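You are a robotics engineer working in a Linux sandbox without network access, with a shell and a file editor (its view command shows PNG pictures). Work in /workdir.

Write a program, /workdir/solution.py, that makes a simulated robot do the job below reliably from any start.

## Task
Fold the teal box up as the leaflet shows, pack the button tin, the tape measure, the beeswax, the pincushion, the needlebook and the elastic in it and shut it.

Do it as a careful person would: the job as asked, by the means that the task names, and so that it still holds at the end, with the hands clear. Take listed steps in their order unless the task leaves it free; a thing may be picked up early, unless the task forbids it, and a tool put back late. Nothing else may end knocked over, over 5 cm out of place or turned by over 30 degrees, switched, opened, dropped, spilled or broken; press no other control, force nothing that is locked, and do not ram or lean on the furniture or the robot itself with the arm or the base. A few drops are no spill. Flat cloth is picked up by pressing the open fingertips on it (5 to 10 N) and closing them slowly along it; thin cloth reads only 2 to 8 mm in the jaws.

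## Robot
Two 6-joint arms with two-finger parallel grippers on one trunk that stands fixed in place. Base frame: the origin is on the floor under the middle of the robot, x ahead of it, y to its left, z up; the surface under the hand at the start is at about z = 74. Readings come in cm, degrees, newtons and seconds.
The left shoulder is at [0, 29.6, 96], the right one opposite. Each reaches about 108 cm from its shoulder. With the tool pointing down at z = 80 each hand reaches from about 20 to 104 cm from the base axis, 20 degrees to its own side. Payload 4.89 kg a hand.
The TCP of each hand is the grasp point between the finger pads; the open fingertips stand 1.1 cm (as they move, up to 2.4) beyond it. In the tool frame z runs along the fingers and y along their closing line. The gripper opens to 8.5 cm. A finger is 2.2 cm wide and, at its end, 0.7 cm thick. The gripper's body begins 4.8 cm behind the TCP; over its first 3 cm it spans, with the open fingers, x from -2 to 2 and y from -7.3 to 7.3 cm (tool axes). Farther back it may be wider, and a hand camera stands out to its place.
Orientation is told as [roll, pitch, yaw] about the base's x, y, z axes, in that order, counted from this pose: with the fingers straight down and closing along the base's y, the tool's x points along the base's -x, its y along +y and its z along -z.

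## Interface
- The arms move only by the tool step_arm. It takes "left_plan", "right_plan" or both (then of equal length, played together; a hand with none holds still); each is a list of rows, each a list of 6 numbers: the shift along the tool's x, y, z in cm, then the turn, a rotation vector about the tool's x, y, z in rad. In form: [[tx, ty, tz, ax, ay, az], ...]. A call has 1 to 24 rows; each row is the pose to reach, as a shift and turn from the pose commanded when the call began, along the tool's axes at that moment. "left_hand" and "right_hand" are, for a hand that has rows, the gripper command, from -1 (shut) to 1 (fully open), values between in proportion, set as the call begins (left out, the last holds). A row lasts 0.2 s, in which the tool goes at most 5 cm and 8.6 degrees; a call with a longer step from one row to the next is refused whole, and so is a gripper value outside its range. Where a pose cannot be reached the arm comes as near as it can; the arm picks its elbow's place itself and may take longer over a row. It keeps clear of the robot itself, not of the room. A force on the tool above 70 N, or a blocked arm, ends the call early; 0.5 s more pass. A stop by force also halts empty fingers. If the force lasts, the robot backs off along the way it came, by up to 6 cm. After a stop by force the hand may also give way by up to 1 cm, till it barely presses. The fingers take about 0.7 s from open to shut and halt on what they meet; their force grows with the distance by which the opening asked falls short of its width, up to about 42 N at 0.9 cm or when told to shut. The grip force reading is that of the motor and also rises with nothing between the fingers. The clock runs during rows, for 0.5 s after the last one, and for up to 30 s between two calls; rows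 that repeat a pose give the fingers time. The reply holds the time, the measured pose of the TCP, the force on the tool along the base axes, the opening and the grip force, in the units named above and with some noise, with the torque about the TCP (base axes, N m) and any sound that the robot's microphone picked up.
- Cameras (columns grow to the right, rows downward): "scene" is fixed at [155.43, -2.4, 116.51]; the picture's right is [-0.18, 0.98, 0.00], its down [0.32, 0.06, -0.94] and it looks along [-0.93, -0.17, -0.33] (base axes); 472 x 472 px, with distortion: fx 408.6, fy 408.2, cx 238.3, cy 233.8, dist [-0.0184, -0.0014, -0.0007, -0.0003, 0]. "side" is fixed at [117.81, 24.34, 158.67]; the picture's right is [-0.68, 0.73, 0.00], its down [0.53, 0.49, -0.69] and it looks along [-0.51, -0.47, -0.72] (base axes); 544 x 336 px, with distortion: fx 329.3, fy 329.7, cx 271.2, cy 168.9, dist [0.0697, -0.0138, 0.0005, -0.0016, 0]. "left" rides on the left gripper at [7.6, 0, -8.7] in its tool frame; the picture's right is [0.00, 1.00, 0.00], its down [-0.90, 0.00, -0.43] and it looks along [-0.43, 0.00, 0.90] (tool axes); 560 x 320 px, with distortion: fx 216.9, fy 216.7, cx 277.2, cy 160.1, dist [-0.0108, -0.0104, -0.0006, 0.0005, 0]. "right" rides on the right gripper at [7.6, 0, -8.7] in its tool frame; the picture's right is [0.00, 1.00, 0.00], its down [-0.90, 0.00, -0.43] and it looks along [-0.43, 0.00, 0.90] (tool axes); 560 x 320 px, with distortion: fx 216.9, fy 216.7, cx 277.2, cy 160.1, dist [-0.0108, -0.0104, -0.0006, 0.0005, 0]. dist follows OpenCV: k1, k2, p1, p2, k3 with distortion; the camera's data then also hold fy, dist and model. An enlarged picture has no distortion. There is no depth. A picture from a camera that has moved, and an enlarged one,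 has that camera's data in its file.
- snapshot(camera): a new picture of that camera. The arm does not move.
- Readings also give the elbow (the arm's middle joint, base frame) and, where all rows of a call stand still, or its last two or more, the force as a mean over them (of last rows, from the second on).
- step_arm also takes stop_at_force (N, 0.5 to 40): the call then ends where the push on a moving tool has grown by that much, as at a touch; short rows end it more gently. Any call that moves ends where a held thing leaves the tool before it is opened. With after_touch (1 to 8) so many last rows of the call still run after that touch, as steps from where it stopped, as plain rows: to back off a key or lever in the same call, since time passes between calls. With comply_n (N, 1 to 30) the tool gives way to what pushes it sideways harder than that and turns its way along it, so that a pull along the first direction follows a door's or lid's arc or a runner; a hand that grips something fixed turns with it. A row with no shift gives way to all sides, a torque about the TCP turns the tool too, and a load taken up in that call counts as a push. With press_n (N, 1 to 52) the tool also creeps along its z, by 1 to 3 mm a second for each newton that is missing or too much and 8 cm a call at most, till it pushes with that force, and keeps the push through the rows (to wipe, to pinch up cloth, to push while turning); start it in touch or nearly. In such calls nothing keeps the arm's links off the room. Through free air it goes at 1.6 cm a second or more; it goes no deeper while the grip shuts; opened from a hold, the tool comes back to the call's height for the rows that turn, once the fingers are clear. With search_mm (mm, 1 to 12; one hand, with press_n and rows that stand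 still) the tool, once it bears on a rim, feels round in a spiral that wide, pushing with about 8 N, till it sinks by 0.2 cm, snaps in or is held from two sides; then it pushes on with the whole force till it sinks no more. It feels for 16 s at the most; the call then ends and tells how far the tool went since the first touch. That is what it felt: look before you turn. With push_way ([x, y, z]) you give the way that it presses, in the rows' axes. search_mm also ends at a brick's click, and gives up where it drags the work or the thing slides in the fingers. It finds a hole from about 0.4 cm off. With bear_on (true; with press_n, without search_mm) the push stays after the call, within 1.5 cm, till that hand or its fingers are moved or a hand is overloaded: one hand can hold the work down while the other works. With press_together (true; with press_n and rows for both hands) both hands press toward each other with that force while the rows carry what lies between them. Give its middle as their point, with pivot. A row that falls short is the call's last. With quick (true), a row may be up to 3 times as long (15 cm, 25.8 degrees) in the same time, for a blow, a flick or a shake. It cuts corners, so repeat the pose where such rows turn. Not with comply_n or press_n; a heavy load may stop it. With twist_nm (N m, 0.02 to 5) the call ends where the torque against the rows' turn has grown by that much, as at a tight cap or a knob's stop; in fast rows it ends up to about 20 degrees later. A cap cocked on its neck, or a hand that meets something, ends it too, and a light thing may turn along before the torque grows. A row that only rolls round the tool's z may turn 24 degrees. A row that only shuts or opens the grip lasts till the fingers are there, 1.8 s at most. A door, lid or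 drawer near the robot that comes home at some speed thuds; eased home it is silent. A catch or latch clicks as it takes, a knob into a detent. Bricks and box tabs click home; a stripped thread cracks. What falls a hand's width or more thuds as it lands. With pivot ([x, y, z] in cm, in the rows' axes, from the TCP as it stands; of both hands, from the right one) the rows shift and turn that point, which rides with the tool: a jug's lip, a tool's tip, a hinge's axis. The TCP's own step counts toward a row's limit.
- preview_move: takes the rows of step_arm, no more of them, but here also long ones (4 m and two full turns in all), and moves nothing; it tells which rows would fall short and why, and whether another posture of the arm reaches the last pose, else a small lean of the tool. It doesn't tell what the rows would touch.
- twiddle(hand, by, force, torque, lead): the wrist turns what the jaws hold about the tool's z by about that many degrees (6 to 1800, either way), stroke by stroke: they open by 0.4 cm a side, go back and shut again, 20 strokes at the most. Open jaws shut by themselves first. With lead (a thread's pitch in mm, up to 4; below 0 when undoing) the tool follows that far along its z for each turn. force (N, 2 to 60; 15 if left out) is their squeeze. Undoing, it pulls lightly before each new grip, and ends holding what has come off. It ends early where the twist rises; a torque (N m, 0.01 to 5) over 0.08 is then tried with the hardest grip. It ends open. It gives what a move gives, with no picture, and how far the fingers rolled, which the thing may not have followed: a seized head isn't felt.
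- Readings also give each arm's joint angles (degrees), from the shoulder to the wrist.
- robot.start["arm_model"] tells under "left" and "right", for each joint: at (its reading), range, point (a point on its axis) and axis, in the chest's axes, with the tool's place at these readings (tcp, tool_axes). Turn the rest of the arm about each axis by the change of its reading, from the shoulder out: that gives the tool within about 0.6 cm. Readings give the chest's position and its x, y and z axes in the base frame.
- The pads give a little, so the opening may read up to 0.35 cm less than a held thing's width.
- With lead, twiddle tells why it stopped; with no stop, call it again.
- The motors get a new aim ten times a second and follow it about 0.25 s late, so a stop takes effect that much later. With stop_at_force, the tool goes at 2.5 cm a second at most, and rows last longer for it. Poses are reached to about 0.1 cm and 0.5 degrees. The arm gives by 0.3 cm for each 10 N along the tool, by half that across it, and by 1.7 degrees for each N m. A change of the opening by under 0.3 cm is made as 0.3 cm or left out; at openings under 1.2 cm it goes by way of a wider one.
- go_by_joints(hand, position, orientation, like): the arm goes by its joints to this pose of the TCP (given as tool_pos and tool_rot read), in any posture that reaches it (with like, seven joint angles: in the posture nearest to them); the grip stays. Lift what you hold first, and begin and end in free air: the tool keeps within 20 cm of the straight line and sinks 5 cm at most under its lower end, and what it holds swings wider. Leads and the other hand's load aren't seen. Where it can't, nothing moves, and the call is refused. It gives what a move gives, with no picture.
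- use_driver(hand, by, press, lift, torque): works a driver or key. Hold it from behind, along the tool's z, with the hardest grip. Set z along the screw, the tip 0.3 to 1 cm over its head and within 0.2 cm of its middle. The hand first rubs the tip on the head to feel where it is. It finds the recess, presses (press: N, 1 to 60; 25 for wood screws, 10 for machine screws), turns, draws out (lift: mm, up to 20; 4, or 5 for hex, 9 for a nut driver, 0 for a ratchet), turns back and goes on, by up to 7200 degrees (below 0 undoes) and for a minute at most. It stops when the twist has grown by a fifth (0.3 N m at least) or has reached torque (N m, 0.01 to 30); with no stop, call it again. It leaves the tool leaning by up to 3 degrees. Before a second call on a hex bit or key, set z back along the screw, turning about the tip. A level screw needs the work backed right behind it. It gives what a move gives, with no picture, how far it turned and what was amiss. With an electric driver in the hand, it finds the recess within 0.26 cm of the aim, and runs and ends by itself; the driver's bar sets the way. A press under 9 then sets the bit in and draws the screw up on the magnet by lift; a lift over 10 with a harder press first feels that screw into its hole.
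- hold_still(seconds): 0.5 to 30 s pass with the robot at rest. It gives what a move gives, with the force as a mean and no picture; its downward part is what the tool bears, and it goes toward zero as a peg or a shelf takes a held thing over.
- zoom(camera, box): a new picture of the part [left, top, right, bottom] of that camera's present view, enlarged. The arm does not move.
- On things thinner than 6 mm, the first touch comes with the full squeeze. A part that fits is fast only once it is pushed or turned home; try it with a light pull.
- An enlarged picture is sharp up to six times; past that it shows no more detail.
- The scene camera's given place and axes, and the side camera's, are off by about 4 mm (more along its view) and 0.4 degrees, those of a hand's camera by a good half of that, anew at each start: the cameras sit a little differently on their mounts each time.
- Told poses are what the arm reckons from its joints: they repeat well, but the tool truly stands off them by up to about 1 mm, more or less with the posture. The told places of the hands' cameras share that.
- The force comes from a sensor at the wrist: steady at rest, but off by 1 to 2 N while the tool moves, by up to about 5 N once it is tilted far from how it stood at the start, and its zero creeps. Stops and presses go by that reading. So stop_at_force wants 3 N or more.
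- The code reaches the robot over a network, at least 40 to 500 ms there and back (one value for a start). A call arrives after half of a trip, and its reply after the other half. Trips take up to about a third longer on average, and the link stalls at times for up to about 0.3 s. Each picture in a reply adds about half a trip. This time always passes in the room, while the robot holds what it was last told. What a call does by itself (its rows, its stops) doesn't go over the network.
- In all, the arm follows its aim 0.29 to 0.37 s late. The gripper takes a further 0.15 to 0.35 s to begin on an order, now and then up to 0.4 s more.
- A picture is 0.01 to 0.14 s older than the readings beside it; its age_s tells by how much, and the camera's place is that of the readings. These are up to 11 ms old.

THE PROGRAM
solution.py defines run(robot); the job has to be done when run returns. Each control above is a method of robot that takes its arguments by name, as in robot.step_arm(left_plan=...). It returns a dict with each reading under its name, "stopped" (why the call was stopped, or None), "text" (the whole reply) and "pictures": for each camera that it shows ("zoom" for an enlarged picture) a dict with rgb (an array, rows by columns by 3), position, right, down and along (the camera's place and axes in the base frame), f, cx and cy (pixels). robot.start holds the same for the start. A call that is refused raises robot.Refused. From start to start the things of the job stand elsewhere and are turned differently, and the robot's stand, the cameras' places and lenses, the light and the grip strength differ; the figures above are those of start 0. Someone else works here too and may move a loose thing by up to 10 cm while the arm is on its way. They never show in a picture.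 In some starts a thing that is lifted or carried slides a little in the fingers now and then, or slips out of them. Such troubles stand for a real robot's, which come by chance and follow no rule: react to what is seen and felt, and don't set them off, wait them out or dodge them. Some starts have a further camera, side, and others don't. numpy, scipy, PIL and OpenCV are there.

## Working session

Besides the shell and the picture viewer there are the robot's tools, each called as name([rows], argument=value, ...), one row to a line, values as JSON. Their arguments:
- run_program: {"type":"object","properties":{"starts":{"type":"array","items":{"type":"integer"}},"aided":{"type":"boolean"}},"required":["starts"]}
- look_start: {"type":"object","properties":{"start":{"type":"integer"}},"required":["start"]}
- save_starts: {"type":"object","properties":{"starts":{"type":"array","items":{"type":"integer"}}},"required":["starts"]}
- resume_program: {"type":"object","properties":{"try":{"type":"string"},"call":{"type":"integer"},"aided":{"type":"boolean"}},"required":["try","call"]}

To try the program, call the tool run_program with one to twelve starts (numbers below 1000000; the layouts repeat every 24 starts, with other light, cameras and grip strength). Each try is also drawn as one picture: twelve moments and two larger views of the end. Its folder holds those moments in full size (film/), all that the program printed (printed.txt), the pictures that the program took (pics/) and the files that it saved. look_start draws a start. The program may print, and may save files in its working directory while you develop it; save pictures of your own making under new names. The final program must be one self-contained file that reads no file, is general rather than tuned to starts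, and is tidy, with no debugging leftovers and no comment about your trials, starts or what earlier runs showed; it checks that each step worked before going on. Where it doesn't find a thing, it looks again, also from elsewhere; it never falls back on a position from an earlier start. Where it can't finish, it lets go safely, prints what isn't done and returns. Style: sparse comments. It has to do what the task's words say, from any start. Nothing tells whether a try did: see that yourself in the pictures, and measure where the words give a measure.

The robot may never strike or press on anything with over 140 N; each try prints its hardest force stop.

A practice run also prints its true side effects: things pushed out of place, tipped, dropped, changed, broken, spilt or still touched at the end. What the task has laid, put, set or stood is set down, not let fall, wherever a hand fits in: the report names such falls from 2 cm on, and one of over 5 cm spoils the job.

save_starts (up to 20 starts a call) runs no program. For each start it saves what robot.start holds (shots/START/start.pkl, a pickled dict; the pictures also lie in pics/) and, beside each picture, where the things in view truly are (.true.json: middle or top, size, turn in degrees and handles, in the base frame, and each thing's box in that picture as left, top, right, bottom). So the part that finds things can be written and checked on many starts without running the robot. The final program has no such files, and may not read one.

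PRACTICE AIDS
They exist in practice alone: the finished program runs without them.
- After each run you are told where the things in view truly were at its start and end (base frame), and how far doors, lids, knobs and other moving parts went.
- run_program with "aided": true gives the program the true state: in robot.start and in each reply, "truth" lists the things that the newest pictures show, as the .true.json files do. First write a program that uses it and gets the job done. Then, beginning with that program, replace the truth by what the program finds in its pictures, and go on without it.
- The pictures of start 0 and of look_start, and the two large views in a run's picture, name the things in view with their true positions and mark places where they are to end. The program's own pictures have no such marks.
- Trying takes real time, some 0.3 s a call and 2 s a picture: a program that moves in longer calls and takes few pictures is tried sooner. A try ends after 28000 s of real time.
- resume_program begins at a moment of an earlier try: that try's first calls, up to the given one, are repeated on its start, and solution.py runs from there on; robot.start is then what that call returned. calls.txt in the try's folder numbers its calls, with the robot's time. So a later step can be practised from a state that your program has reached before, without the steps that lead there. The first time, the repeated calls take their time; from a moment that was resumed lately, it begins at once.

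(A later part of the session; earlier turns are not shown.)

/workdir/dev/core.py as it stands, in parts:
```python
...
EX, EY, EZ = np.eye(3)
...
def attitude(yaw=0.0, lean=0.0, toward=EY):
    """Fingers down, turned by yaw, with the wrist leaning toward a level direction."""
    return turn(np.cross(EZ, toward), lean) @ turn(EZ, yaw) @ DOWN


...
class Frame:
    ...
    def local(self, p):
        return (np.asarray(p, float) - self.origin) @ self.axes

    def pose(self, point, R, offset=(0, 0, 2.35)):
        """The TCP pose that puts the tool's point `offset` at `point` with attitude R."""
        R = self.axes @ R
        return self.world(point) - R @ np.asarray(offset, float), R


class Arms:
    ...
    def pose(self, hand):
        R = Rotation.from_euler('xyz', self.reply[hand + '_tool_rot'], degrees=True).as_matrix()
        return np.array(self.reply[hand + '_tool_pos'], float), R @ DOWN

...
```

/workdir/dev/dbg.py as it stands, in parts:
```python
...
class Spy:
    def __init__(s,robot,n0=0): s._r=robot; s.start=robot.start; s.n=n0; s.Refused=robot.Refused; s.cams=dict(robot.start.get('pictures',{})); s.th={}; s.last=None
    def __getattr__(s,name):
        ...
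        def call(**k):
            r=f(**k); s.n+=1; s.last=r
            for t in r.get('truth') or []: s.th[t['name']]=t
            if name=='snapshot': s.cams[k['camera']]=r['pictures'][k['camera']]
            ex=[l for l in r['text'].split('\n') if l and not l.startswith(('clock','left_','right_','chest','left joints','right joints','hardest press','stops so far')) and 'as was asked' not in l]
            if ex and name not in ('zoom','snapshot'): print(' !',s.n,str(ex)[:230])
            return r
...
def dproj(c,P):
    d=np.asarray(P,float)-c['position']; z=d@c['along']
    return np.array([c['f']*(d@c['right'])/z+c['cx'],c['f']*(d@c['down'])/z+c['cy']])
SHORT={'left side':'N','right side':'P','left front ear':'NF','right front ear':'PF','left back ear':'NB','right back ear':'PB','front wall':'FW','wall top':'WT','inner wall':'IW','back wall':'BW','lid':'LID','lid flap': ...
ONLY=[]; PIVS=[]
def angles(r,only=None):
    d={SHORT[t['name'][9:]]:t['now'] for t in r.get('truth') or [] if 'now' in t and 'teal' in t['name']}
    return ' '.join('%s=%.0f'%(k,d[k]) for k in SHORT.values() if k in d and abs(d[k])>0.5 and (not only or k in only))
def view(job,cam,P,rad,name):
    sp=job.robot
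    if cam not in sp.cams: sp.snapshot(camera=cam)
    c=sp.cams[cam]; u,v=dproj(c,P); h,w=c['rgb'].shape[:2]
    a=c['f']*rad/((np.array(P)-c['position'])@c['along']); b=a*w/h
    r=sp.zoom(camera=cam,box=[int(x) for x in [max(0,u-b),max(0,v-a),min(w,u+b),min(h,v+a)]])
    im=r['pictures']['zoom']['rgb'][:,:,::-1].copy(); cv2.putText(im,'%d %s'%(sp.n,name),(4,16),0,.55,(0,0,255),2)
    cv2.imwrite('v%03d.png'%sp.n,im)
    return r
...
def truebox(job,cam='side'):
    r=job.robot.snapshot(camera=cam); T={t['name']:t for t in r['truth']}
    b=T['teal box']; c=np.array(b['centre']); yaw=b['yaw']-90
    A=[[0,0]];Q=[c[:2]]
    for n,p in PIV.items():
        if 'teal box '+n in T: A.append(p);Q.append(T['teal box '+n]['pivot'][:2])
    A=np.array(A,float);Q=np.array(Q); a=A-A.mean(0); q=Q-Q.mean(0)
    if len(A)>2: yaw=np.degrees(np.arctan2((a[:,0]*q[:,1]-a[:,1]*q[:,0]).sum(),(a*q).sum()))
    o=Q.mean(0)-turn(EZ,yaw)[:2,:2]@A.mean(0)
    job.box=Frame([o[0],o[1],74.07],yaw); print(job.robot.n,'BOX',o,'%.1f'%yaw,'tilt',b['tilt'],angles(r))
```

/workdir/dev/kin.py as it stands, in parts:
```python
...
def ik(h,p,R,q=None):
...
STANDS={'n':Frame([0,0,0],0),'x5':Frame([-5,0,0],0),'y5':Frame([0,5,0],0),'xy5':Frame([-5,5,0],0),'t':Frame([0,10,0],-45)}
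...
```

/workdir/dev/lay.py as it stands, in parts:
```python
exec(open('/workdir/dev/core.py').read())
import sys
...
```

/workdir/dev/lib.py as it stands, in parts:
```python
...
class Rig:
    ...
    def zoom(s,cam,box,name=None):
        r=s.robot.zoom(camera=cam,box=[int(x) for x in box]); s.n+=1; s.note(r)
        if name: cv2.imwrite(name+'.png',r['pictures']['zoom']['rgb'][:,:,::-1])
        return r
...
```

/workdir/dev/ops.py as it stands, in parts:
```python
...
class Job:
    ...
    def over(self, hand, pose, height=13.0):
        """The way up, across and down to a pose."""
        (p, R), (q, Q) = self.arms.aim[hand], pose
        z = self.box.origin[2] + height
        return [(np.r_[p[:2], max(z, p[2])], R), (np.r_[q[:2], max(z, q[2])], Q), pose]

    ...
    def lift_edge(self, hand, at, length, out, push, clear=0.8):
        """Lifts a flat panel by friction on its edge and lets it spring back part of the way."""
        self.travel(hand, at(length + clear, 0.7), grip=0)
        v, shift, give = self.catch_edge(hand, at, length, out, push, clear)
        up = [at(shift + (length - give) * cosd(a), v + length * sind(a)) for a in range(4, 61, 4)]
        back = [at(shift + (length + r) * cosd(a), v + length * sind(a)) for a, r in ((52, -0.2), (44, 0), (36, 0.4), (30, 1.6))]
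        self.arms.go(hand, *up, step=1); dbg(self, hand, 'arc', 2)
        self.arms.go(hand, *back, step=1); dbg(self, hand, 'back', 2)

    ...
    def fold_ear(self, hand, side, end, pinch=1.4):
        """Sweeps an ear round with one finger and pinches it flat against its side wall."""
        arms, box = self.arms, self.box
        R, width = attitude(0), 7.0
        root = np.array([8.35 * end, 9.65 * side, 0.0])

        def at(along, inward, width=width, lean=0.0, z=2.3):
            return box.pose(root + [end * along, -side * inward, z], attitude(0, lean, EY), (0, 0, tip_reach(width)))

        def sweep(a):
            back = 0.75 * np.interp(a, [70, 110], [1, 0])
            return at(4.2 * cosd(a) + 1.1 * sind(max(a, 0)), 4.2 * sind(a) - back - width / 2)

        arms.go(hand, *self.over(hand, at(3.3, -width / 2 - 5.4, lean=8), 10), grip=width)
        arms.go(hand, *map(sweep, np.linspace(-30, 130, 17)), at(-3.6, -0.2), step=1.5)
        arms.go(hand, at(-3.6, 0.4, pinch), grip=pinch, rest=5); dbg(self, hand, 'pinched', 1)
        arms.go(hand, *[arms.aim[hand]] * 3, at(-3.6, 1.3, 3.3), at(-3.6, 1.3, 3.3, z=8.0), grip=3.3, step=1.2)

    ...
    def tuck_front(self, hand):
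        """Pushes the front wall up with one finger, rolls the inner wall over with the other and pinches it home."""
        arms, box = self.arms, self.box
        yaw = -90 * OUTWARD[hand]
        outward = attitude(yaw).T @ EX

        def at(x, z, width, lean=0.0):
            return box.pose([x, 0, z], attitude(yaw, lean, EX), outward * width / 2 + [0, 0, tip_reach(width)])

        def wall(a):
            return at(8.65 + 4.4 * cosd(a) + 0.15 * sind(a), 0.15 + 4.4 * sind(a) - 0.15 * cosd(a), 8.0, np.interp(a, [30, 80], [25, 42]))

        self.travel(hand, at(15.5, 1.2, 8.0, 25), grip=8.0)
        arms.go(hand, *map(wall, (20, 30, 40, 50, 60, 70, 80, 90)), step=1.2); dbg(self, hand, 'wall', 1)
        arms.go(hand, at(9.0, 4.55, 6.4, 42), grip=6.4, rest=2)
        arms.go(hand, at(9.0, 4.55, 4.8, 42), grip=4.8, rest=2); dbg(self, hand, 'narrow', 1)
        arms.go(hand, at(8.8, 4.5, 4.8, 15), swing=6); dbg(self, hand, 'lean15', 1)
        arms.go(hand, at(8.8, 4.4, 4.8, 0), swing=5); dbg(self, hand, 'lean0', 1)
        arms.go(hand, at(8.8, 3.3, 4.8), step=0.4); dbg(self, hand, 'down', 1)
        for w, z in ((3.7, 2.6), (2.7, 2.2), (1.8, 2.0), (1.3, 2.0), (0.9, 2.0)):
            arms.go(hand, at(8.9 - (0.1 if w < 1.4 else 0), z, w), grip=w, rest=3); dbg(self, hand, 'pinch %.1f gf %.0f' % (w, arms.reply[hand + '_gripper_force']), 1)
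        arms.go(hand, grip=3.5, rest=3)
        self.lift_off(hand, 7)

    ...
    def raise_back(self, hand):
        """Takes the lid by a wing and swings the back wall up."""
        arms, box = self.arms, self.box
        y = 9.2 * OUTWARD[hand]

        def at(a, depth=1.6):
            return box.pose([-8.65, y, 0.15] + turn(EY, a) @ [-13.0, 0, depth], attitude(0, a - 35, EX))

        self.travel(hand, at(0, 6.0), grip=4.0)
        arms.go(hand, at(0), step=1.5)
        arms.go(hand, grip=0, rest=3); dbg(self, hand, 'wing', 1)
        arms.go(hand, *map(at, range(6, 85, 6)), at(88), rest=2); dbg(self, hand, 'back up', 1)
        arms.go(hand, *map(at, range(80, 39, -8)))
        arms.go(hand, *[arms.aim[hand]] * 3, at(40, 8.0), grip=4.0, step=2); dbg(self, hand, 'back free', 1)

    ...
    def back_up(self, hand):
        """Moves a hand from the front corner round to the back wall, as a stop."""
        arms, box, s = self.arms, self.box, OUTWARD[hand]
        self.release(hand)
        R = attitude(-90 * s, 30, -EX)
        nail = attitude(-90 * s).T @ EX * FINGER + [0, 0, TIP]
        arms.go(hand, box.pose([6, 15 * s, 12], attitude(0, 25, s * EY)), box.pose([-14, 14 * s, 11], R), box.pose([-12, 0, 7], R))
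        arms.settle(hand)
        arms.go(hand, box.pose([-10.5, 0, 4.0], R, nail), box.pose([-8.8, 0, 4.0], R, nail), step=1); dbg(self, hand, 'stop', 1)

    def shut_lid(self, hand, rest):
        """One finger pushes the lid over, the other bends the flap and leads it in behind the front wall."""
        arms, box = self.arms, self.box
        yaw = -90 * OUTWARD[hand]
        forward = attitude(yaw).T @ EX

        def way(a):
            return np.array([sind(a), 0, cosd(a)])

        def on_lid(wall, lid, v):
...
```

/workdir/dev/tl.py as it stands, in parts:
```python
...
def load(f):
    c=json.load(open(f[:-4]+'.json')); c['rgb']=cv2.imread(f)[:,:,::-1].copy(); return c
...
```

```bash
cd /workdir
cat > dev/k5.py <<'P'
exec(open('/workdir/dev/kin.py').read())
def el(h,box,pt,R,stand,off=(0,0,2.35)):
    f=STANDS[stand]; p,R=box.pose(pt,R,off); q=ik(h,f.local(p),f.axes.T@R)
    return '--' if q is None else '%d'%q[2]
for stand,h,xs in (('x5','right',(52,54,55,56,57,58)),('n','right',(57,58)),('t','left',(50,54,57)),('t','right',(48,50,52,54,57))):
  for x in xs:
    box=Frame([x,-6.8,74.07],0); yaw=-90*(1 if h=='left' else -1); o=attitude(yaw).T@EX
    r=['tuck%d '%l+el(h,box,[9,0,4.5],attitude(yaw,l,EX),stand,o*4+[0,0,1.3]) for l in (42,35,30)]
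    r+=['t0 '+el(h,box,[15.5,0,1.2],attitude(yaw,25,EX),stand,o*4+[0,0,1.3]),'t0up '+el(h,box,[15.5,0,13],attitude(yaw,25,EX),stand,o*4+[0,0,1.3]),'edge '+el(h,box,[21.2,0,0],attitude(yaw),stand)]
    r+=['lid%d '%l+el(h,box,[7.5,0,7],attitude(yaw,l,EX),stand,o*2.2+[0,0,2.2]) for l in (20,30,40)]
    r+=['NF '+el(h,box,[12.5,-16.7,2.3],attitude(0),stand),'NFup '+el(h,box,[11.6,-18.5,10],attitude(0,8,EY),stand)]
    print(stand,h,x,' '.join(r))
P
python3 dev/k5.py; cut -c1-150 runs/038_start14/printed.txt | head -20
```

```text
x5 right 52 tuck42 49 tuck35 59 tuck30 65 t0 56 t0up 49 edge 63 lid20 74 lid30 63 lid40 50 NF 95 NFup 92
x5 right 54 tuck42 43 tuck35 53 tuck30 60 t0 51 t0up 43 edge 58 lid20 70 lid30 58 lid40 43 NF 91 NFup 89
x5 right 55 tuck42 39 tuck35 51 tuck30 58 t0 48 t0up 40 edge 56 lid20 67 lid30 55 lid40 40 NF 89 NFup 87
x5 right 56 tuck42 35 tuck35 48 tuck30 55 t0 45 t0up 36 edge 53 lid20 65 lid30 52 lid40 36 NF 87 NFup 85
x5 right 57 tuck42 31 tuck35 44 tuck30 52 t0 41 t0up 31 edge 50 lid20 63 lid30 49 lid40 31 NF 85 NFup 83
x5 right 58 tuck42 25 tuck35 41 tuck30 49 t0 37 t0up 26 edge 47 lid20 60 lid30 46 lid40 26 NF 83 NFup 81
n right 57 tuck42 49 tuck35 59 tuck30 65 t0 56 t0up 49 edge 63 lid20 74 lid30 63 lid40 50 NF 95 NFup 92
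n right 58 tuck42 46 tuck35 56 tuck30 63 t0 54 t0up 46 edge 61 lid20 72 lid30 60 lid40 47 NF 93 NFup 91
t left 50 tuck42 106 tuck35 110 tuck30 113 t0 109 t0up 104 edge 113 lid20 116 lid30 111 lid40 106 NF 96 NFup 97
t left 54 tuck42 101 tuck35 105 tuck30 108 t0 104 t0up 99 edge 108 lid20 112 lid30 107 lid40 100 NF 92 NFup 94
t left 57 tuck42 96 tuck35 101 tuck30 104 t0 100 t0up 95 edge 104 lid20 109 lid30 103 lid40 96 NF 89 NFup 91
t right 48 tuck42 -- tuck35 -- tuck30 -- t0 -- t0up -- edge -- lid20 20 lid30 -- lid40 -- NF 46 NFup 45
t right 50 tuck42 -- tuck35 -- tuck30 -- t0 -- t0up -- edge -- lid20 -- lid30 -- lid40 -- NF 38 NFup 37
t right 52 tuck42 -- tuck35 -- tuck30 -- t0 -- t0up -- edge -- lid20 -- lid30 -- lid40 -- NF 28 NFup 27
t right 54 tuck42 -- tuck35 -- tuck30 -- t0 -- t0up -- edge -- lid20 -- lid30 -- lid40 -- NF 11 NFup 10
t right 57 tuck42 -- tuck35 -- tuck30 -- t0 -- t0up -- edge -- lid20 -- lid30 -- lid40 -- NF -- NFup --
209 r behind tip [-25.71   0.07   8.24] F [-0.7 -1.6  0.6] w 8.45 H 22 LID=-1 FL=55 NW=90 PW=97 lid flap@[-27.9   0.2  10.3] front wall@[8.6 0.  0.3]
211 r upright tip [-5.41 -0.03 19.87] F [-0.7 -0.7  0. ] w 8.45 H 22 LID=7 FL=50 NW=90 PW=97 lid flap@[-9.7  0.3 22. ] front wall@[8.6 0.  0.3]
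213 r lid32 tip [ 2.55 -0.05 16.93] F [-1.2 -0.5  0.6] w 8.48 H 21 LID=31 FL=50 NW=90 PW=97 lid flap@[-0.1  0.1 19.5] front wall@[8.7 0.  0.2]
215 r lid60 tip [ 7.12 -0.06 12.56] F [-0.9 -0.7  0.5] w 8.48 H 22 LID=59 FL=50 NW=90 PW=97 lid flap@[ 5.5  0.1 13.7] front wall@[8.7 0.  0.2]
219 l stop tip [-9.28 -0.09  3.68] F [-1.   0.   0.8] w 0.0 H 0 BW=90 LID=59 FL=50 lid flap@[ 5.7  0.  13.8] front wall@[9.  0.  0.2]
221 r narrow tip [ 5.39 -0.05 12.83] F [ 0.3 -0.7  0.1] w 4.49 H 1 BW=90 LID=58 FL=50 NW=90 PW=97 lid flap@[ 6.1  0.  14. ]
223 r flap80 tip [ 5.55 -0.07 11.01] F [ 2.6 -0.   1.9] w 4.52 H 1 BW=90 LID=66 FL=71 lid flap@[ 6.5  0.  11.9] front wall@[8.8 0.  0.2]
225 r flap104 tip [ 4.89 -0.1   9.59] F [ 5.2 -1.1  2.5] w 4.59 H 1 BW=89 LID=71 FL=100 lid flap@[ 6.8 -0.1 10.9] front wall@[8.8 0.  0.2]
227 r entry tip [ 5.26 -0.1   7.92] F [3.7 0.6 2.3] w 4.55 H 2 BW=90 LID=78 FL=101 lid flap@[ 7.4 -0.1  9. ] front wall@[ 8.8 -0.1  0.2]
229 r in tip [ 5.4  -0.1   6.92] F [ 4.  -0.7  1.7] w 4.55 H 0 BW=89 LID=82 FL=101 lid flap@[ 7.5 -0.1  7.9] front wall@[ 8.8 -0.1  0.2]
231 r off tip [ 5.35 -0.07  8.46] F [ 0.2 -1.  -0.6] w 4.29 H 0 BW=87 LID=83 FL=92 lid flap@[ 7.6 -0.1  8.3] front wall@[ 9.2 -0.1  0.2]
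233 r shut tip [ 5.6  -0.08  5.89] F [-0.5 -1.5  3.1] w 4.29 H 0 BW=88 LID=94 FL=85 lid flap@[ 8.  -0.1  4.8] front wall@[ 9.2 -0.1  0.2]
235 r left tip [ 5.61 -0.11 13.84] F [ 0.3 -0.9 -0.5] w 4.29 H 0 BW=88 LID=94 FL=85 lid flap@[ 8.  -0.1  4.8] front wall@[ 9.2 -0.1  0.2]
236 BOX [58.73 -6.87] 0.3 tilt 0 NB=90 PB=90 FW=90 WT=91 IW=89 BW=88 LID=94 FL=85
241 BOX [58.73 -6.87] 0.3 tilt 0 N=90 P=90 NF=90 NB=90 PB=90 LID=94 NW=90 PW=96
```

```bash
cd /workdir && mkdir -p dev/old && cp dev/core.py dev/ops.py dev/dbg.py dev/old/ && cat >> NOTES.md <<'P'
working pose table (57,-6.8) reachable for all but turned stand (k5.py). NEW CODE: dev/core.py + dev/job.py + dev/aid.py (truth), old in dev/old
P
sed -i "s#/workdir/dev/core.py#/workdir/dev/old/core.py#" dev/kin.py dev/lay.py
cat > dev/core.py <<'P'
"""Folds the teal mailer box, packs the six sewing things in it and shuts the lid.

Lengths are in cm and angles in degrees. The box's frame has its origin on the mat under the middle of the
floor, x toward the front wall and y to the left. The table's frame has its origin at the mat's near left corner.
"""
import re
from collections import namedtuple

import cv2
import numpy as np
from scipy.spatial.transform import Rotation

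HANDS = ('left', 'right')
OTHER = {'left': 'right', 'right': 'left'}
OUTWARD = {'left': 1, 'right': -1}
EX, EY, EZ = np.eye(3)
DOWN = np.diag([-1.0, 1.0, -1.0])
CARD = 0.3
TIP = 2.35
FINGER = 0.6
GIVE = 0.05
OPEN = 8.4


class Trouble(Exception):
    pass


def sind(a):
    return np.sin(np.radians(a))


def cosd(a):
    return np.cos(np.radians(a))


def wrap(a, period=360):
    return (a + period / 2) % period - period / 2


def heading(v):
    return float(np.degrees(np.arctan2(v[1], v[0])))


def turn(axis, degrees):
    return Rotation.from_rotvec(np.radians(degrees) * np.asarray(axis, float)).as_matrix()


def rotvec(R):
    return Rotation.from_matrix(R).as_rotvec()


def attitude(yaw=0.0, lean=0.0, toward=EY):
    """Fingers down, turned by yaw, with the wrist leaning toward a level direction."""
    return turn(np.cross(EZ, toward), lean) @ turn(EZ, yaw) @ DOWN


def yaw_and_tilt(R):
    q = Rotation.from_matrix(R @ DOWN).as_quat()
    yaw = 2 * np.degrees(np.arctan2(q[2], q[3]))
    return yaw, np.degrees(rotvec(turn(EZ, -yaw) @ R @ DOWN))


def tip_reach(width):
    """How far the fingertips stand beyond the TCP at an opening."""
    return float(np.interp(width, [0, 2, 4, 6, 7.5, 8.5], [2.35, 2.36, 2.19, 1.85, 1.45, 1.08]))


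class Frame:
    def __init__(self, origin, yaw):
        self.origin, self.yaw = np.array(origin, float), float(yaw)
        self.axes = turn(EZ, yaw)

    def world(self, p):
        return self.origin + np.asarray(p, float) @ self.axes.T

    def local(self, p):
        return (np.asarray(p, float) - self.origin) @ self.axes

    def pose(self, point, R, offset=(0, 0, TIP)):
        """The TCP pose that puts the tool's point `offset` at `point` with attitude R."""
        R = self.axes @ R
        return self.world(point) - R @ np.asarray(offset, float), R


class Chain:
    """One arm's kinematics, in the base frame."""
    JOINTS = [0, 1, 3, 4, 5, 6]

    def __init__(self, start, hand):
        model = start['arm_model'][hand]
        chest, axes = np.array(start['chest position']), np.array(start['chest axes'])
        self.at, self.range, points, directions = (np.array(model[k], float)[self.JOINTS]
                                                   for k in ('at', 'range', 'point', 'axis'))
        self.points, self.directions = chest + points @ axes, directions @ axes
        self.tool = chest + np.array(model['tcp']) @ axes, (np.array(model['tool_axes']) @ axes).T

    def forward(self, q):
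        R, t, points, directions = np.eye(3), np.zeros(3), [], []
        for point, direction, by in zip(self.points, self.directions, q - self.at):
            points.append(R @ point + t)
            directions.append(R @ direction)
            Q = turn(directions[-1], by)
            R, t = Q @ R, Q @ (t - points[-1]) + points[-1]
        return R @ self.tool[0] + t, R @ self.tool[1], np.array(points), np.array(directions)

    def solve(self, pose):
        """The joint angles for a pose, or None if it is out of reach."""
        q = self.at.copy()
        q[0] += wrap(heading(pose[0] - self.points[0]) - heading(self.tool[0] - self.points[0]))
        q[5] = wrap(q[0] - yaw_and_tilt(pose[1])[0])
        for _ in range(60):
            p, R, points, directions = self.forward(q)
            miss = np.r_[pose[0] - p, 30 * rotvec(pose[1] @ R.T)]
            if np.linalg.norm(miss) < 0.05:
                q[5] = wrap(q[5])
                return q
            J = np.c_[np.cross(directions, p - points), 30 * directions].T
            miss *= min(1, 10 / np.linalg.norm(miss))
            q += np.degrees(np.linalg.solve(J.T @ J + 0.5 * np.eye(6), J.T @ miss))
            q[:5] = np.clip(q[:5], *self.range[:5].T)
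        return None

    def reaches(self, pose):
        q = self.solve(pose)
        return q is not None and q[2] > 14 and abs(q[5]) < self.range[5, 1] - 1.5


class Arms:
    def __init__(self, robot):
        self.robot, self.reply = robot, robot.start
        self.chains = {h: Chain(robot.start, h) for h in HANDS}
        self.aim = {h: self.pose(h) for h in HANDS}
        self.heard = ''

    def pose(self, hand):
        R = Rotation.from_euler('xyz', self.reply[hand + '_tool_rot'], degrees=True).as_matrix()
        return np.array(self.reply[hand + '_tool_pos'], float), R @ DOWN

    def tip(self, hand, offset=(0, 0, TIP)):
        p, R = self.pose(hand)
        return p + R @ np.asarray(offset, float)

    def force(self, hand):
        return np.array(self.reply[hand + '_ft_force'], float)

    def width(self, hand):
        return self.reply[hand + '_grip_width']

    def rows(self, hand, way, step, swing):
        rows, (p, R) = [], self.aim[hand]
        for q, Q in way:
            w = np.degrees(rotvec(R.T @ Q))
            n = max(1, int(np.ceil(max(np.linalg.norm(q - p) / step, np.linalg.norm(w) / swing) - 1e-6)))
            rows += [(p + (q - p) * i / n, R @ turn(w, i / n)) for i in range(1, n + 1)]
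            p, R = q, Q
        return rows

    def play(self, rows, options):
        plans = {}
        for hand, poses in rows.items():
            p, R = self.aim[hand]
            plans[hand + '_plan'] = [np.r_[R.T @ (q - p), rotvec(R.T @ Q)].tolist() for q, Q in poses]
        self.reply = self.robot.step_arm(**plans, **options)
        self.heard += ' '.join(re.findall(r'heard:.*', self.reply['text']))
        for hand, poses in rows.items():
            self.aim[hand] = self.pose(hand) if self.reply['stopped'] else poses[-1]
        return self.reply['stopped']

    def move(self, ways, step=4.0, swing=7.5, rest=0, grip=None, carrying=False, **options):
        """Plays the ways (lists of TCP poses) of one or both hands; says whether a wanted touch ended them."""
        for hand, width in (grip or {}).items():
            options[hand + '_hand'] = float(np.clip(width / 4.25 - 1, -1, 1))
        ways = {h: list(way) + [way[-1]] * rest for h, way in ways.items()}
        for _ in range(40):
            rows = {h: self.rows(h, way, step, swing) for h, way in ways.items()}
            count = max(map(len, rows.values()))
            rows = {h: r + [r[-1]] * (count - len(r)) for h, r in rows.items()}
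            done = min(count, 24)
            stopped = self.play({h: r[:done] for h, r in rows.items()}, options)
            if stopped and 'left the tool' in stopped and not carrying:
                # Card that slides between the fingers counts as a lost hold; the way goes on.
                row = re.search(r'stopped in row (\d+)', self.reply['text'])
                done = min(int(row.group(1)), count) - 1 if row else 0
            elif stopped and 'stop_at_force' in options and not re.search('limit|blocked|left the tool', stopped):
                return True
            elif stopped:
                raise Trouble(stopped)
            if done == count:
                return False
            ways = {h: r[done:] for h, r in rows.items()}
        raise Trouble('the arm keeps stopping')

    def go(self, hand, *way, grip=None, **options):
        return self.move({hand: way or [self.aim[hand]]}, grip=None if grip is None else {hand: grip}, **options)

    def across(self, hand, start, end):
        """A straight way that turns the tool in the direction that the wrist's range allows."""
        (yaw, tilt), (end_yaw, end_tilt) = yaw_and_tilt(start[1]), yaw_and_tilt(end[1])
        a, b = self.chains[hand].solve(start), self.chains[hand].solve(end)
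        if b is None:
            raise Trouble('a place is out of reach')
        if a is None:
            a = np.array(self.reply[hand + '_joint angles'])[Chain.JOINTS]
        roughly = (b[0] - b[5]) - (a[0] - a[5])
        by = roughly + wrap(end_yaw - yaw - roughly)
        n = int(max(np.linalg.norm(end[0] - start[0]) / 3.9, np.hypot(by, np.linalg.norm(end_tilt - tilt)) / 7.3)) + 1
        return [(start[0] + (end[0] - start[0]) * t,
                 turn(EZ, yaw + by * t) @ turn(tilt + (end_tilt - tilt) * t, 1) @ DOWN) for t in np.arange(1, n + 1) / n]

    def settle(self, hand):
        """In free air: takes the measured pose for the commanded one, if they have drifted apart."""
        (p, R), (q, Q) = self.pose(hand), self.aim[hand]
        apart = np.linalg.norm(p - q) > 0.15 or np.trace(R.T @ Q) < 2.9998
        if apart:
            self.aim[hand] = p, R
        return apart

    def shifted(self, hand, by):
        p, R = self.aim[hand]
        return p + by, R

    def feel(self, hand, by, force=4.0, step=0.3, **options):
        """Moves until a touch; says whether there was one."""
        return self.go(hand, self.shifted(hand, by), step=step, stop_at_force=force, **options)

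    def wait(self, seconds):
        self.reply = self.robot.hold_still(seconds=seconds)
P
cat > dev/job.py <<'P'


Thing = namedtuple('Thing', 'width length height spot yaw lean')
THINGS = {
    'button tin': Thing(4.6, 0, 1.9, (3.7, -5.9), 130, 36),
    'tape measure': Thing(4.6, 0, 1.7, (-1.0, -0.3), 175, 18),
    'beeswax': Thing(3.8, 0, 1.7, (3.8, 6.3), 235, 36),
    'pincushion': Thing(4.6, 0, 2.0, (4.2, 0.4), 178, 21),
    'needlebook': Thing(3.8, 5.6, 1.7, (-3.9, -4.9), 53, 33),
    'elastic': Thing(3.0, 5.6, 1.7, (-4.3, 4.0), 180, 18),
}
WORKPLACE = (37.5, -8.8, 0.0)
MAT = (88.0, 41.0)


class Job:
    def __init__(self, robot):
        self.arms = Arms(robot)
        self.eyes = Eyes(robot)
        self.table = self.front_hand = self.holding = None
        self.headroom = 13.0
        self.done = []

    @property
    def box(self):
        return self.eyes.box

    @property
    def angle(self):
        return self.eyes.angles

    # Moving about

    def over(self, hand, pose, height=None):
        """The way up, across and down to a pose."""
        (p, R), (q, Q) = self.arms.aim[hand], pose
        z = self.table.origin[2] + (height or self.headroom)
        up, above = (np.r_[p[:2], max(z, p[2])], R), (np.r_[q[:2], max(z, q[2])], Q)
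        return [up] * int(z > p[2]) + self.arms.across(hand, up, above) + [pose] * int(z > q[2])

    def travel(self, hand, pose, height=None, **options):
        if self.holding and self.holding[0] == hand:
            self.release()
        self.arms.go(hand, *self.over(hand, pose, height), **options)
        if self.arms.settle(hand):
            self.arms.go(hand, pose)

    def lift_off(self, hand, by=3.0):
        self.arms.go(hand, self.arms.shifted(hand, by * EZ), step=1.5)

    def park(self, hand, x=-8.0, y=13.0):
        self.travel(hand, self.box.pose([x, y * OUTWARD[hand], 22.0], attitude(), (0, 0, 0)))

    def look(self, hand, x=-8.0):
        self.travel(hand, self.box.pose([x, 8.0 * OUTWARD[hand], 22.0], attitude(), (0, 0, 0)), grip=OPEN)
        self.eyes.follow(hand); dbg(self, hand, 'look')

    def bear(self, hand, pose_at, force):
        """Presses down with shut fingers and leaves the push on."""
        arms = self.arms
        zero = arms.force(hand)
        arms.go(hand, pose_at(-0.45), step=0.4)
        f = arms.force(hand) - zero
        if f[2] < 4:
            raise Trouble('nothing under the fingers to hold')
        arms.go(hand, arms.shifted(hand, np.r_[f[:2] * 0.025 * force / f[2], (f[2] - force) * 0.04]), step=0.4)
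        arms.go(hand, press_n=force, push_way=(-arms.aim[hand][1][2]).tolist(), bear_on=True); dbg(self, hand, 'hold', 2)

    def hold(self, hand, x, y, force=32.0):
        """Holds the card down on the mat."""
        s = OUTWARD[hand]
        if self.holding == (hand, x, y) and self.arms.force(hand)[2] > force - 12:
            return
        if self.holding and self.holding[0] != hand or self.box.local(self.arms.aim[OTHER[hand]][0])[1] * s > -7:
            self.park(OTHER[hand], x - 5)

        def pose_at(z):
            return self.box.pose([x, y * s, CARD + z], attitude(-90 * s, 22, s * EY), (1.1, 0, TIP))

        self.travel(hand, pose_at(0.5), grip=0)
        self.holding = hand, x, y
        self.bear(hand, pose_at, force)

    def release(self):
        if self.holding:
            hand, self.holding = self.holding[0], None
            self.lift_off(hand, 4)
            self.arms.aim[hand] = self.arms.pose(hand)

    def back_off(self):
        """Takes both hands up and away from whatever they touch."""
        self.holding = None
        for hand in HANDS:
            self.arms.aim[hand] = self.arms.pose(hand)
            if self.arms.width(hand) > 0.4:
                self.arms.go(hand, grip=self.arms.width(hand) + 1.2, rest=3)
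            self.lift_off(hand, max(0.5, self.table.origin[2] + self.headroom - self.arms.aim[hand][0][2]))
            self.arms.settle(hand)

    def ensure(self, what, done, action, hand, x=-8.0, tries=4):
        """Repeats an action until the pictures show that it has worked."""
        for attempt in range(tries):
            if done():
                return
            try:
                action(attempt)
            except Trouble as trouble:
                print(f'{what}: {trouble}')
                self.back_off()
                self.park(OTHER[hand], x)
            self.look(hand, x)
        if not done():
            raise Trouble(f'could not {what}')

    # Placing the blank

    def survey(self):
        self.table = self.eyes.survey(self)
        far = self.table.world([MAT[0], -MAT[1] / 2, 0])
        self.front_hand = min(HANDS, key=lambda h: np.linalg.norm(self.arms.chains[h].points[0] - far))

    def slide(self, goal):
        """Drags the blank over the mat under two fingertips."""
        arms, box = self.arms, self.box
        shift, by = goal.origin - box.origin, wrap(goal.yaw - box.yaw)
        y = np.clip(box.axes[:, 1] @ shift / 3, 0, 4)
        spots = {self.front_hand: (9, y), OTHER[self.front_hand]: (-19, y)}

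        def pose(hand, frame, z):
            return frame.pose([*spots[hand], z], attitude(0, 10, EY))

        self.release()
        for hand in spots:
            self.travel(hand, pose(hand, box, 1.2), grip=0)
        arms.move({h: [pose(h, box, CARD - 0.35)] for h in HANDS}, step=0.5); dbg(self, 'left', 'slide', 2); dbg(self, 'right', 'slide', 2)
        frames = [Frame(box.origin + shift * t, box.yaw + by * t) for t in np.linspace(0, 1.1, 16)[1:]]
        arms.move({h: [pose(h, f, CARD - 0.35) for f in frames] for h in HANDS}, rest=1)
        arms.move({h: [arms.shifted(h, 3 * EZ)] for h in HANDS}, step=1.5)
        self.eyes.box = goal
        self.park(self.front_hand, 4)

    def place_blank(self):
        goal = Frame(self.table.world(WORKPLACE), self.table.yaw)

        def there():
            off = goal.local(self.box.origin)
            return -0.8 < off[0] < 1.5 and abs(off[1]) < 0.8 and abs(wrap(self.box.yaw - goal.yaw)) < 2.5

        self.ensure('slide the blank into reach', there, lambda _: self.slide(goal), OTHER[self.front_hand], -14, 5)

    # Folding

    def catch_edge(self, hand, at, length, out, push, clear):
        """Stands a finger on the mat and presses it against a panel's edge; gives its height, the edge's place and the give."""
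        arms, box = self.arms, self.box
        zero = arms.force(hand)
        for v in (-0.1, -0.4):
            arms.go(hand, at(length + clear, v), step=0.3)
            f = (arms.force(hand) - zero)[2]
            if f > 2.0:
                v += 0.04 * (f - 1.5)
                break
        if v > 0.25:
            raise Trouble('the finger came down on the card')
        u = length - 0.4
        for _ in range(4):
            arms.go(hand, at(u, v), step=0.3)
            f = (arms.force(hand) - zero) @ box.axes @ out
            if f > push - 1.5:
                give = (arms.pose(hand)[0] - at(u, v)[0]) @ box.axes @ out; dbg(self, hand, 'edge v %.2f shift %.2f' % (v, u + give - length), 2)
                return v, u + give - length, give
            u -= GIVE * (push - f)
        raise Trouble('missed the edge of a panel')

    def lift_edge(self, hand, at, length, out, push=12.0, clear=0.8):
        """Lifts a flat panel by friction on its edge and lets it spring back part of the way."""
        self.travel(hand, at(length + clear, 0.8), grip=0)
        v, shift, give = self.catch_edge(hand, at, length, out, push, clear)
        up = [at(shift + (length - give) * cosd(a), v + length * sind(a)) for a in range(4, 61, 4)]
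        back = [at(shift + (length + r) * cosd(a), v + length * sind(a)) for a, r in ((52, -0.2), (44, 0), (36, 0.4), (30, 1.6))]
        self.arms.go(hand, *up, *back, step=1)

    def fold_panel(self, hand, name, hinge, out, length, angle, yaw=0.0, dwell=0.0):
        """Lifts a panel and pushes it over to `angle` by its outer face, which leaves a crease."""
        arms, box = self.arms, self.box
        hinge = np.r_[hinge, 0.0]
        nail = TIP * EZ - FINGER * attitude(yaw).T @ out
        r, now = length - 1.15, self.angle[name]

        def at(u, v, lean=0.0):
            return box.pose(hinge + u * out + v * EZ, attitude(yaw, lean, out), nail)

        def shove(a):
            if a < 90:
                return at(length * cosd(a) + 0.15 * sind(a), length * sind(a) - 1.0)
            return at(r * cosd(a) + 0.15 * sind(a), 0.15 + r * sind(a) - 0.15 * cosd(a), (a - 90) / 5)

        first = max(22, min(now, 90) - 15)
        if now < 22:
            self.lift_edge(hand, at, length, out)
        else:
            self.travel(hand, at(length + 1.0, length + 1.0), grip=0)
        self.eyes.expect(name, 0.58 * angle)
        arms.go(hand, at(length + 1.0, max(1.0, length * sind(first) - 1.0)),
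                *map(shove, np.arange(first, angle, 8)), shove(angle), step=1.2, rest=1); dbg(self, hand, 'fold', 2)
        if dwell:
            arms.wait(dwell)
        arms.go(hand, *map(shove, np.linspace(angle, 55, 7)), at(length, length + 2), step=2)

    def fold_ear(self, hand, end, pinch):
        """Sweeps an ear round with one finger and pinches it flat against its side wall."""
        arms, box, s = self.arms, self.box, OUTWARD[hand]
        root, span = np.array([8.35 * end, 9.65 * s, 0.0]), 7.0

        def at(along, inward, width=span, lean=0.0, z=2.3):
            return box.pose(root + [end * along, -s * inward, z], attitude(0, lean, EY), (0, 0, tip_reach(width)))

        def sweep(a):
            back = 0.75 * np.interp(a, [70, 110], [1, 0])
            return at(4.2 * cosd(a) + 1.1 * sind(max(a, 0)), 4.2 * sind(a) - back - span / 2)

        self.travel(hand, at(3.3, -span / 2 - 5.4, lean=8), 10, grip=span)
        self.eyes.expect(f'{hand} {"front" if end > 0 else "back"} ear', 90)
        arms.go(hand, *map(sweep, np.linspace(-30, 130, 17)), at(-3.6, -0.2), step=1.5)
        arms.go(hand, at(-3.6, 0.4, pinch), grip=pinch, rest=5); dbg(self, hand, 'pinched', 2)
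        arms.go(hand, *[arms.aim[hand]] * 3, at(-3.6, 1.3, 3.3), at(-3.6, 1.3, 3.3, z=8.0), grip=3.3, step=1.2)

    def fold_side(self, hand):
        side, s = f'{hand} side', OUTWARD[hand]
        ears = {1: f'{hand} front ear', -1: f'{hand} back ear'}

        def wall(attempt):
            self.hold(OTHER[hand], 0, 4.5)
            self.fold_panel(hand, side, [0, 9.65 * s], s * EY, 5.35, min(168, 161 + 4 * attempt), dwell=3 + 3 * attempt)

        def turn_in(attempt):
            self.hold(OTHER[hand], 0, 4.5)
            for end, ear in ears.items():
                if self.angle[ear] < 78:
                    self.fold_ear(hand, end, 1.4 - 0.2 * attempt)

        self.ensure(f'fold up the {side}', lambda: self.angle[side] > 80, wall, hand)
        self.ensure(f'turn in the {hand} ears', lambda: all(self.angle[e] >= 78 for e in ears.values()), turn_in, hand)

    def lift_front(self, hand):
        def at(u, v):
            return self.box.pose([8.65 + u + 1.1, 0, v], attitude())

        self.lift_edge(hand, at, 5.5, EX, clear=2.3)
        self.eyes.expect('front wall', 29)
        self.arms.go(hand, at(7.5, 4), at(7.5, 11))

    def tuck_front(self, hand):
        """Pushes the front wall up with one finger, rolls the inner wall over with the other and pinches it home."""
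        arms, box = self.arms, self.box
        yaw = -90 * OUTWARD[hand]
        outward = attitude(yaw).T @ EX

        def at(x, z, width, lean=0.0):
            return box.pose([x, 0, z], attitude(yaw, lean, EX), outward * width / 2 + tip_reach(width) * EZ)

        def wall(a):
            return at(8.65 + 4.4 * cosd(a) + 0.15 * sind(a), 0.15 + 4.4 * sind(a) - 0.15 * cosd(a), 8.0,
                      np.interp(a, [30, 80], [25, 42]))

        self.travel(hand, at(15.5, 1.2, 8.0, 25), grip=8.0)
        arms.go(hand, *map(wall, range(20, 91, 10)), step=1.2)
        arms.go(hand, at(9.0, 4.55, 6.4, 42), grip=6.4, rest=2)
        arms.go(hand, at(9.0, 4.55, 4.8, 42), grip=4.8, rest=2)
        arms.go(hand, at(8.8, 4.5, 4.8, 15), at(8.8, 4.4, 4.8), swing=5)
        arms.go(hand, at(8.8, 3.3, 4.8), step=0.4); dbg(self, hand, 'down', 2)
        for width, z in ((3.7, 2.6), (2.8, 2.2)):
            arms.go(hand, at(8.9, z, width), grip=width, rest=3)
        arms.go(hand, at(8.85, 0.9, 2.8), step=0.4); dbg(self, hand, 'low', 2)
        x = 8.85
        for _ in range(4):
            arms.go(hand, at(x, 0.9, arms.width(hand) - 0.4), grip=0, rest=5); dbg(self, hand, 'shut', 1)
            if arms.width(hand) < 1.15:
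                break
            # The tabs drag on the floor: pulling out and up works them toward their slots.
            width = arms.width(hand) - 0.5
            arms.go(hand, at(x + 0.35, 1.1, width, 3), at(x + 0.65, 1.3, width, 6), at(x + 1.05, 1.5, width, 9),
                    step=0.1, swing=1.0, rest=5); dbg(self, hand, 'pulled', 1)
            arms.go(hand, at(x + 0.5, 1.2, arms.width(hand)), step=0.3, rest=2)
            x = box.local(arms.tip(hand))[0] + arms.width(hand) / 2
            arms.go(hand, at(x, 0.9, arms.width(hand)), grip=arms.width(hand) + 0.5, rest=3)
        else:
            raise Trouble('the tabs did not reach their slots')
        arms.go(hand, at(x + 0.1, 0.5, 1.0), step=0.2, rest=4); dbg(self, hand, 'pushed', 1)
        for name in ('front wall', 'wall top', 'inner wall'):
            self.eyes.expect(name, 90)
        arms.go(hand, grip=3.5, rest=3)
        self.lift_off(hand, 7)

    def seat_front(self, hand):
        R = attitude(-90 * OUTWARD[hand])
        self.travel(hand, self.box.pose([8.3, 0, 6.4], R), grip=0)
        zero = self.arms.force(hand)
        self.arms.go(hand, self.box.pose([8.3, 0, 4.6], R), step=0.4, rest=4); dbg(self, hand, 'seat', 1)
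        if (self.arms.force(hand) - zero)[2] < 8:
            raise Trouble('the front wall gave way')
        self.lift_off(hand)

    def fold_front(self):
        hand = self.front_hand

        def holding(step):
            def action(attempt):
                self.hold(OTHER[hand], -3.3, 4.5, 44)
                step(attempt)
            return action

        def crease(attempt):
            self.fold_panel(hand, 'wall top', [14.1, 0], EX, 5.65, 160, -90 * OUTWARD[hand], 2 + 3 * attempt)

        def roll(_):
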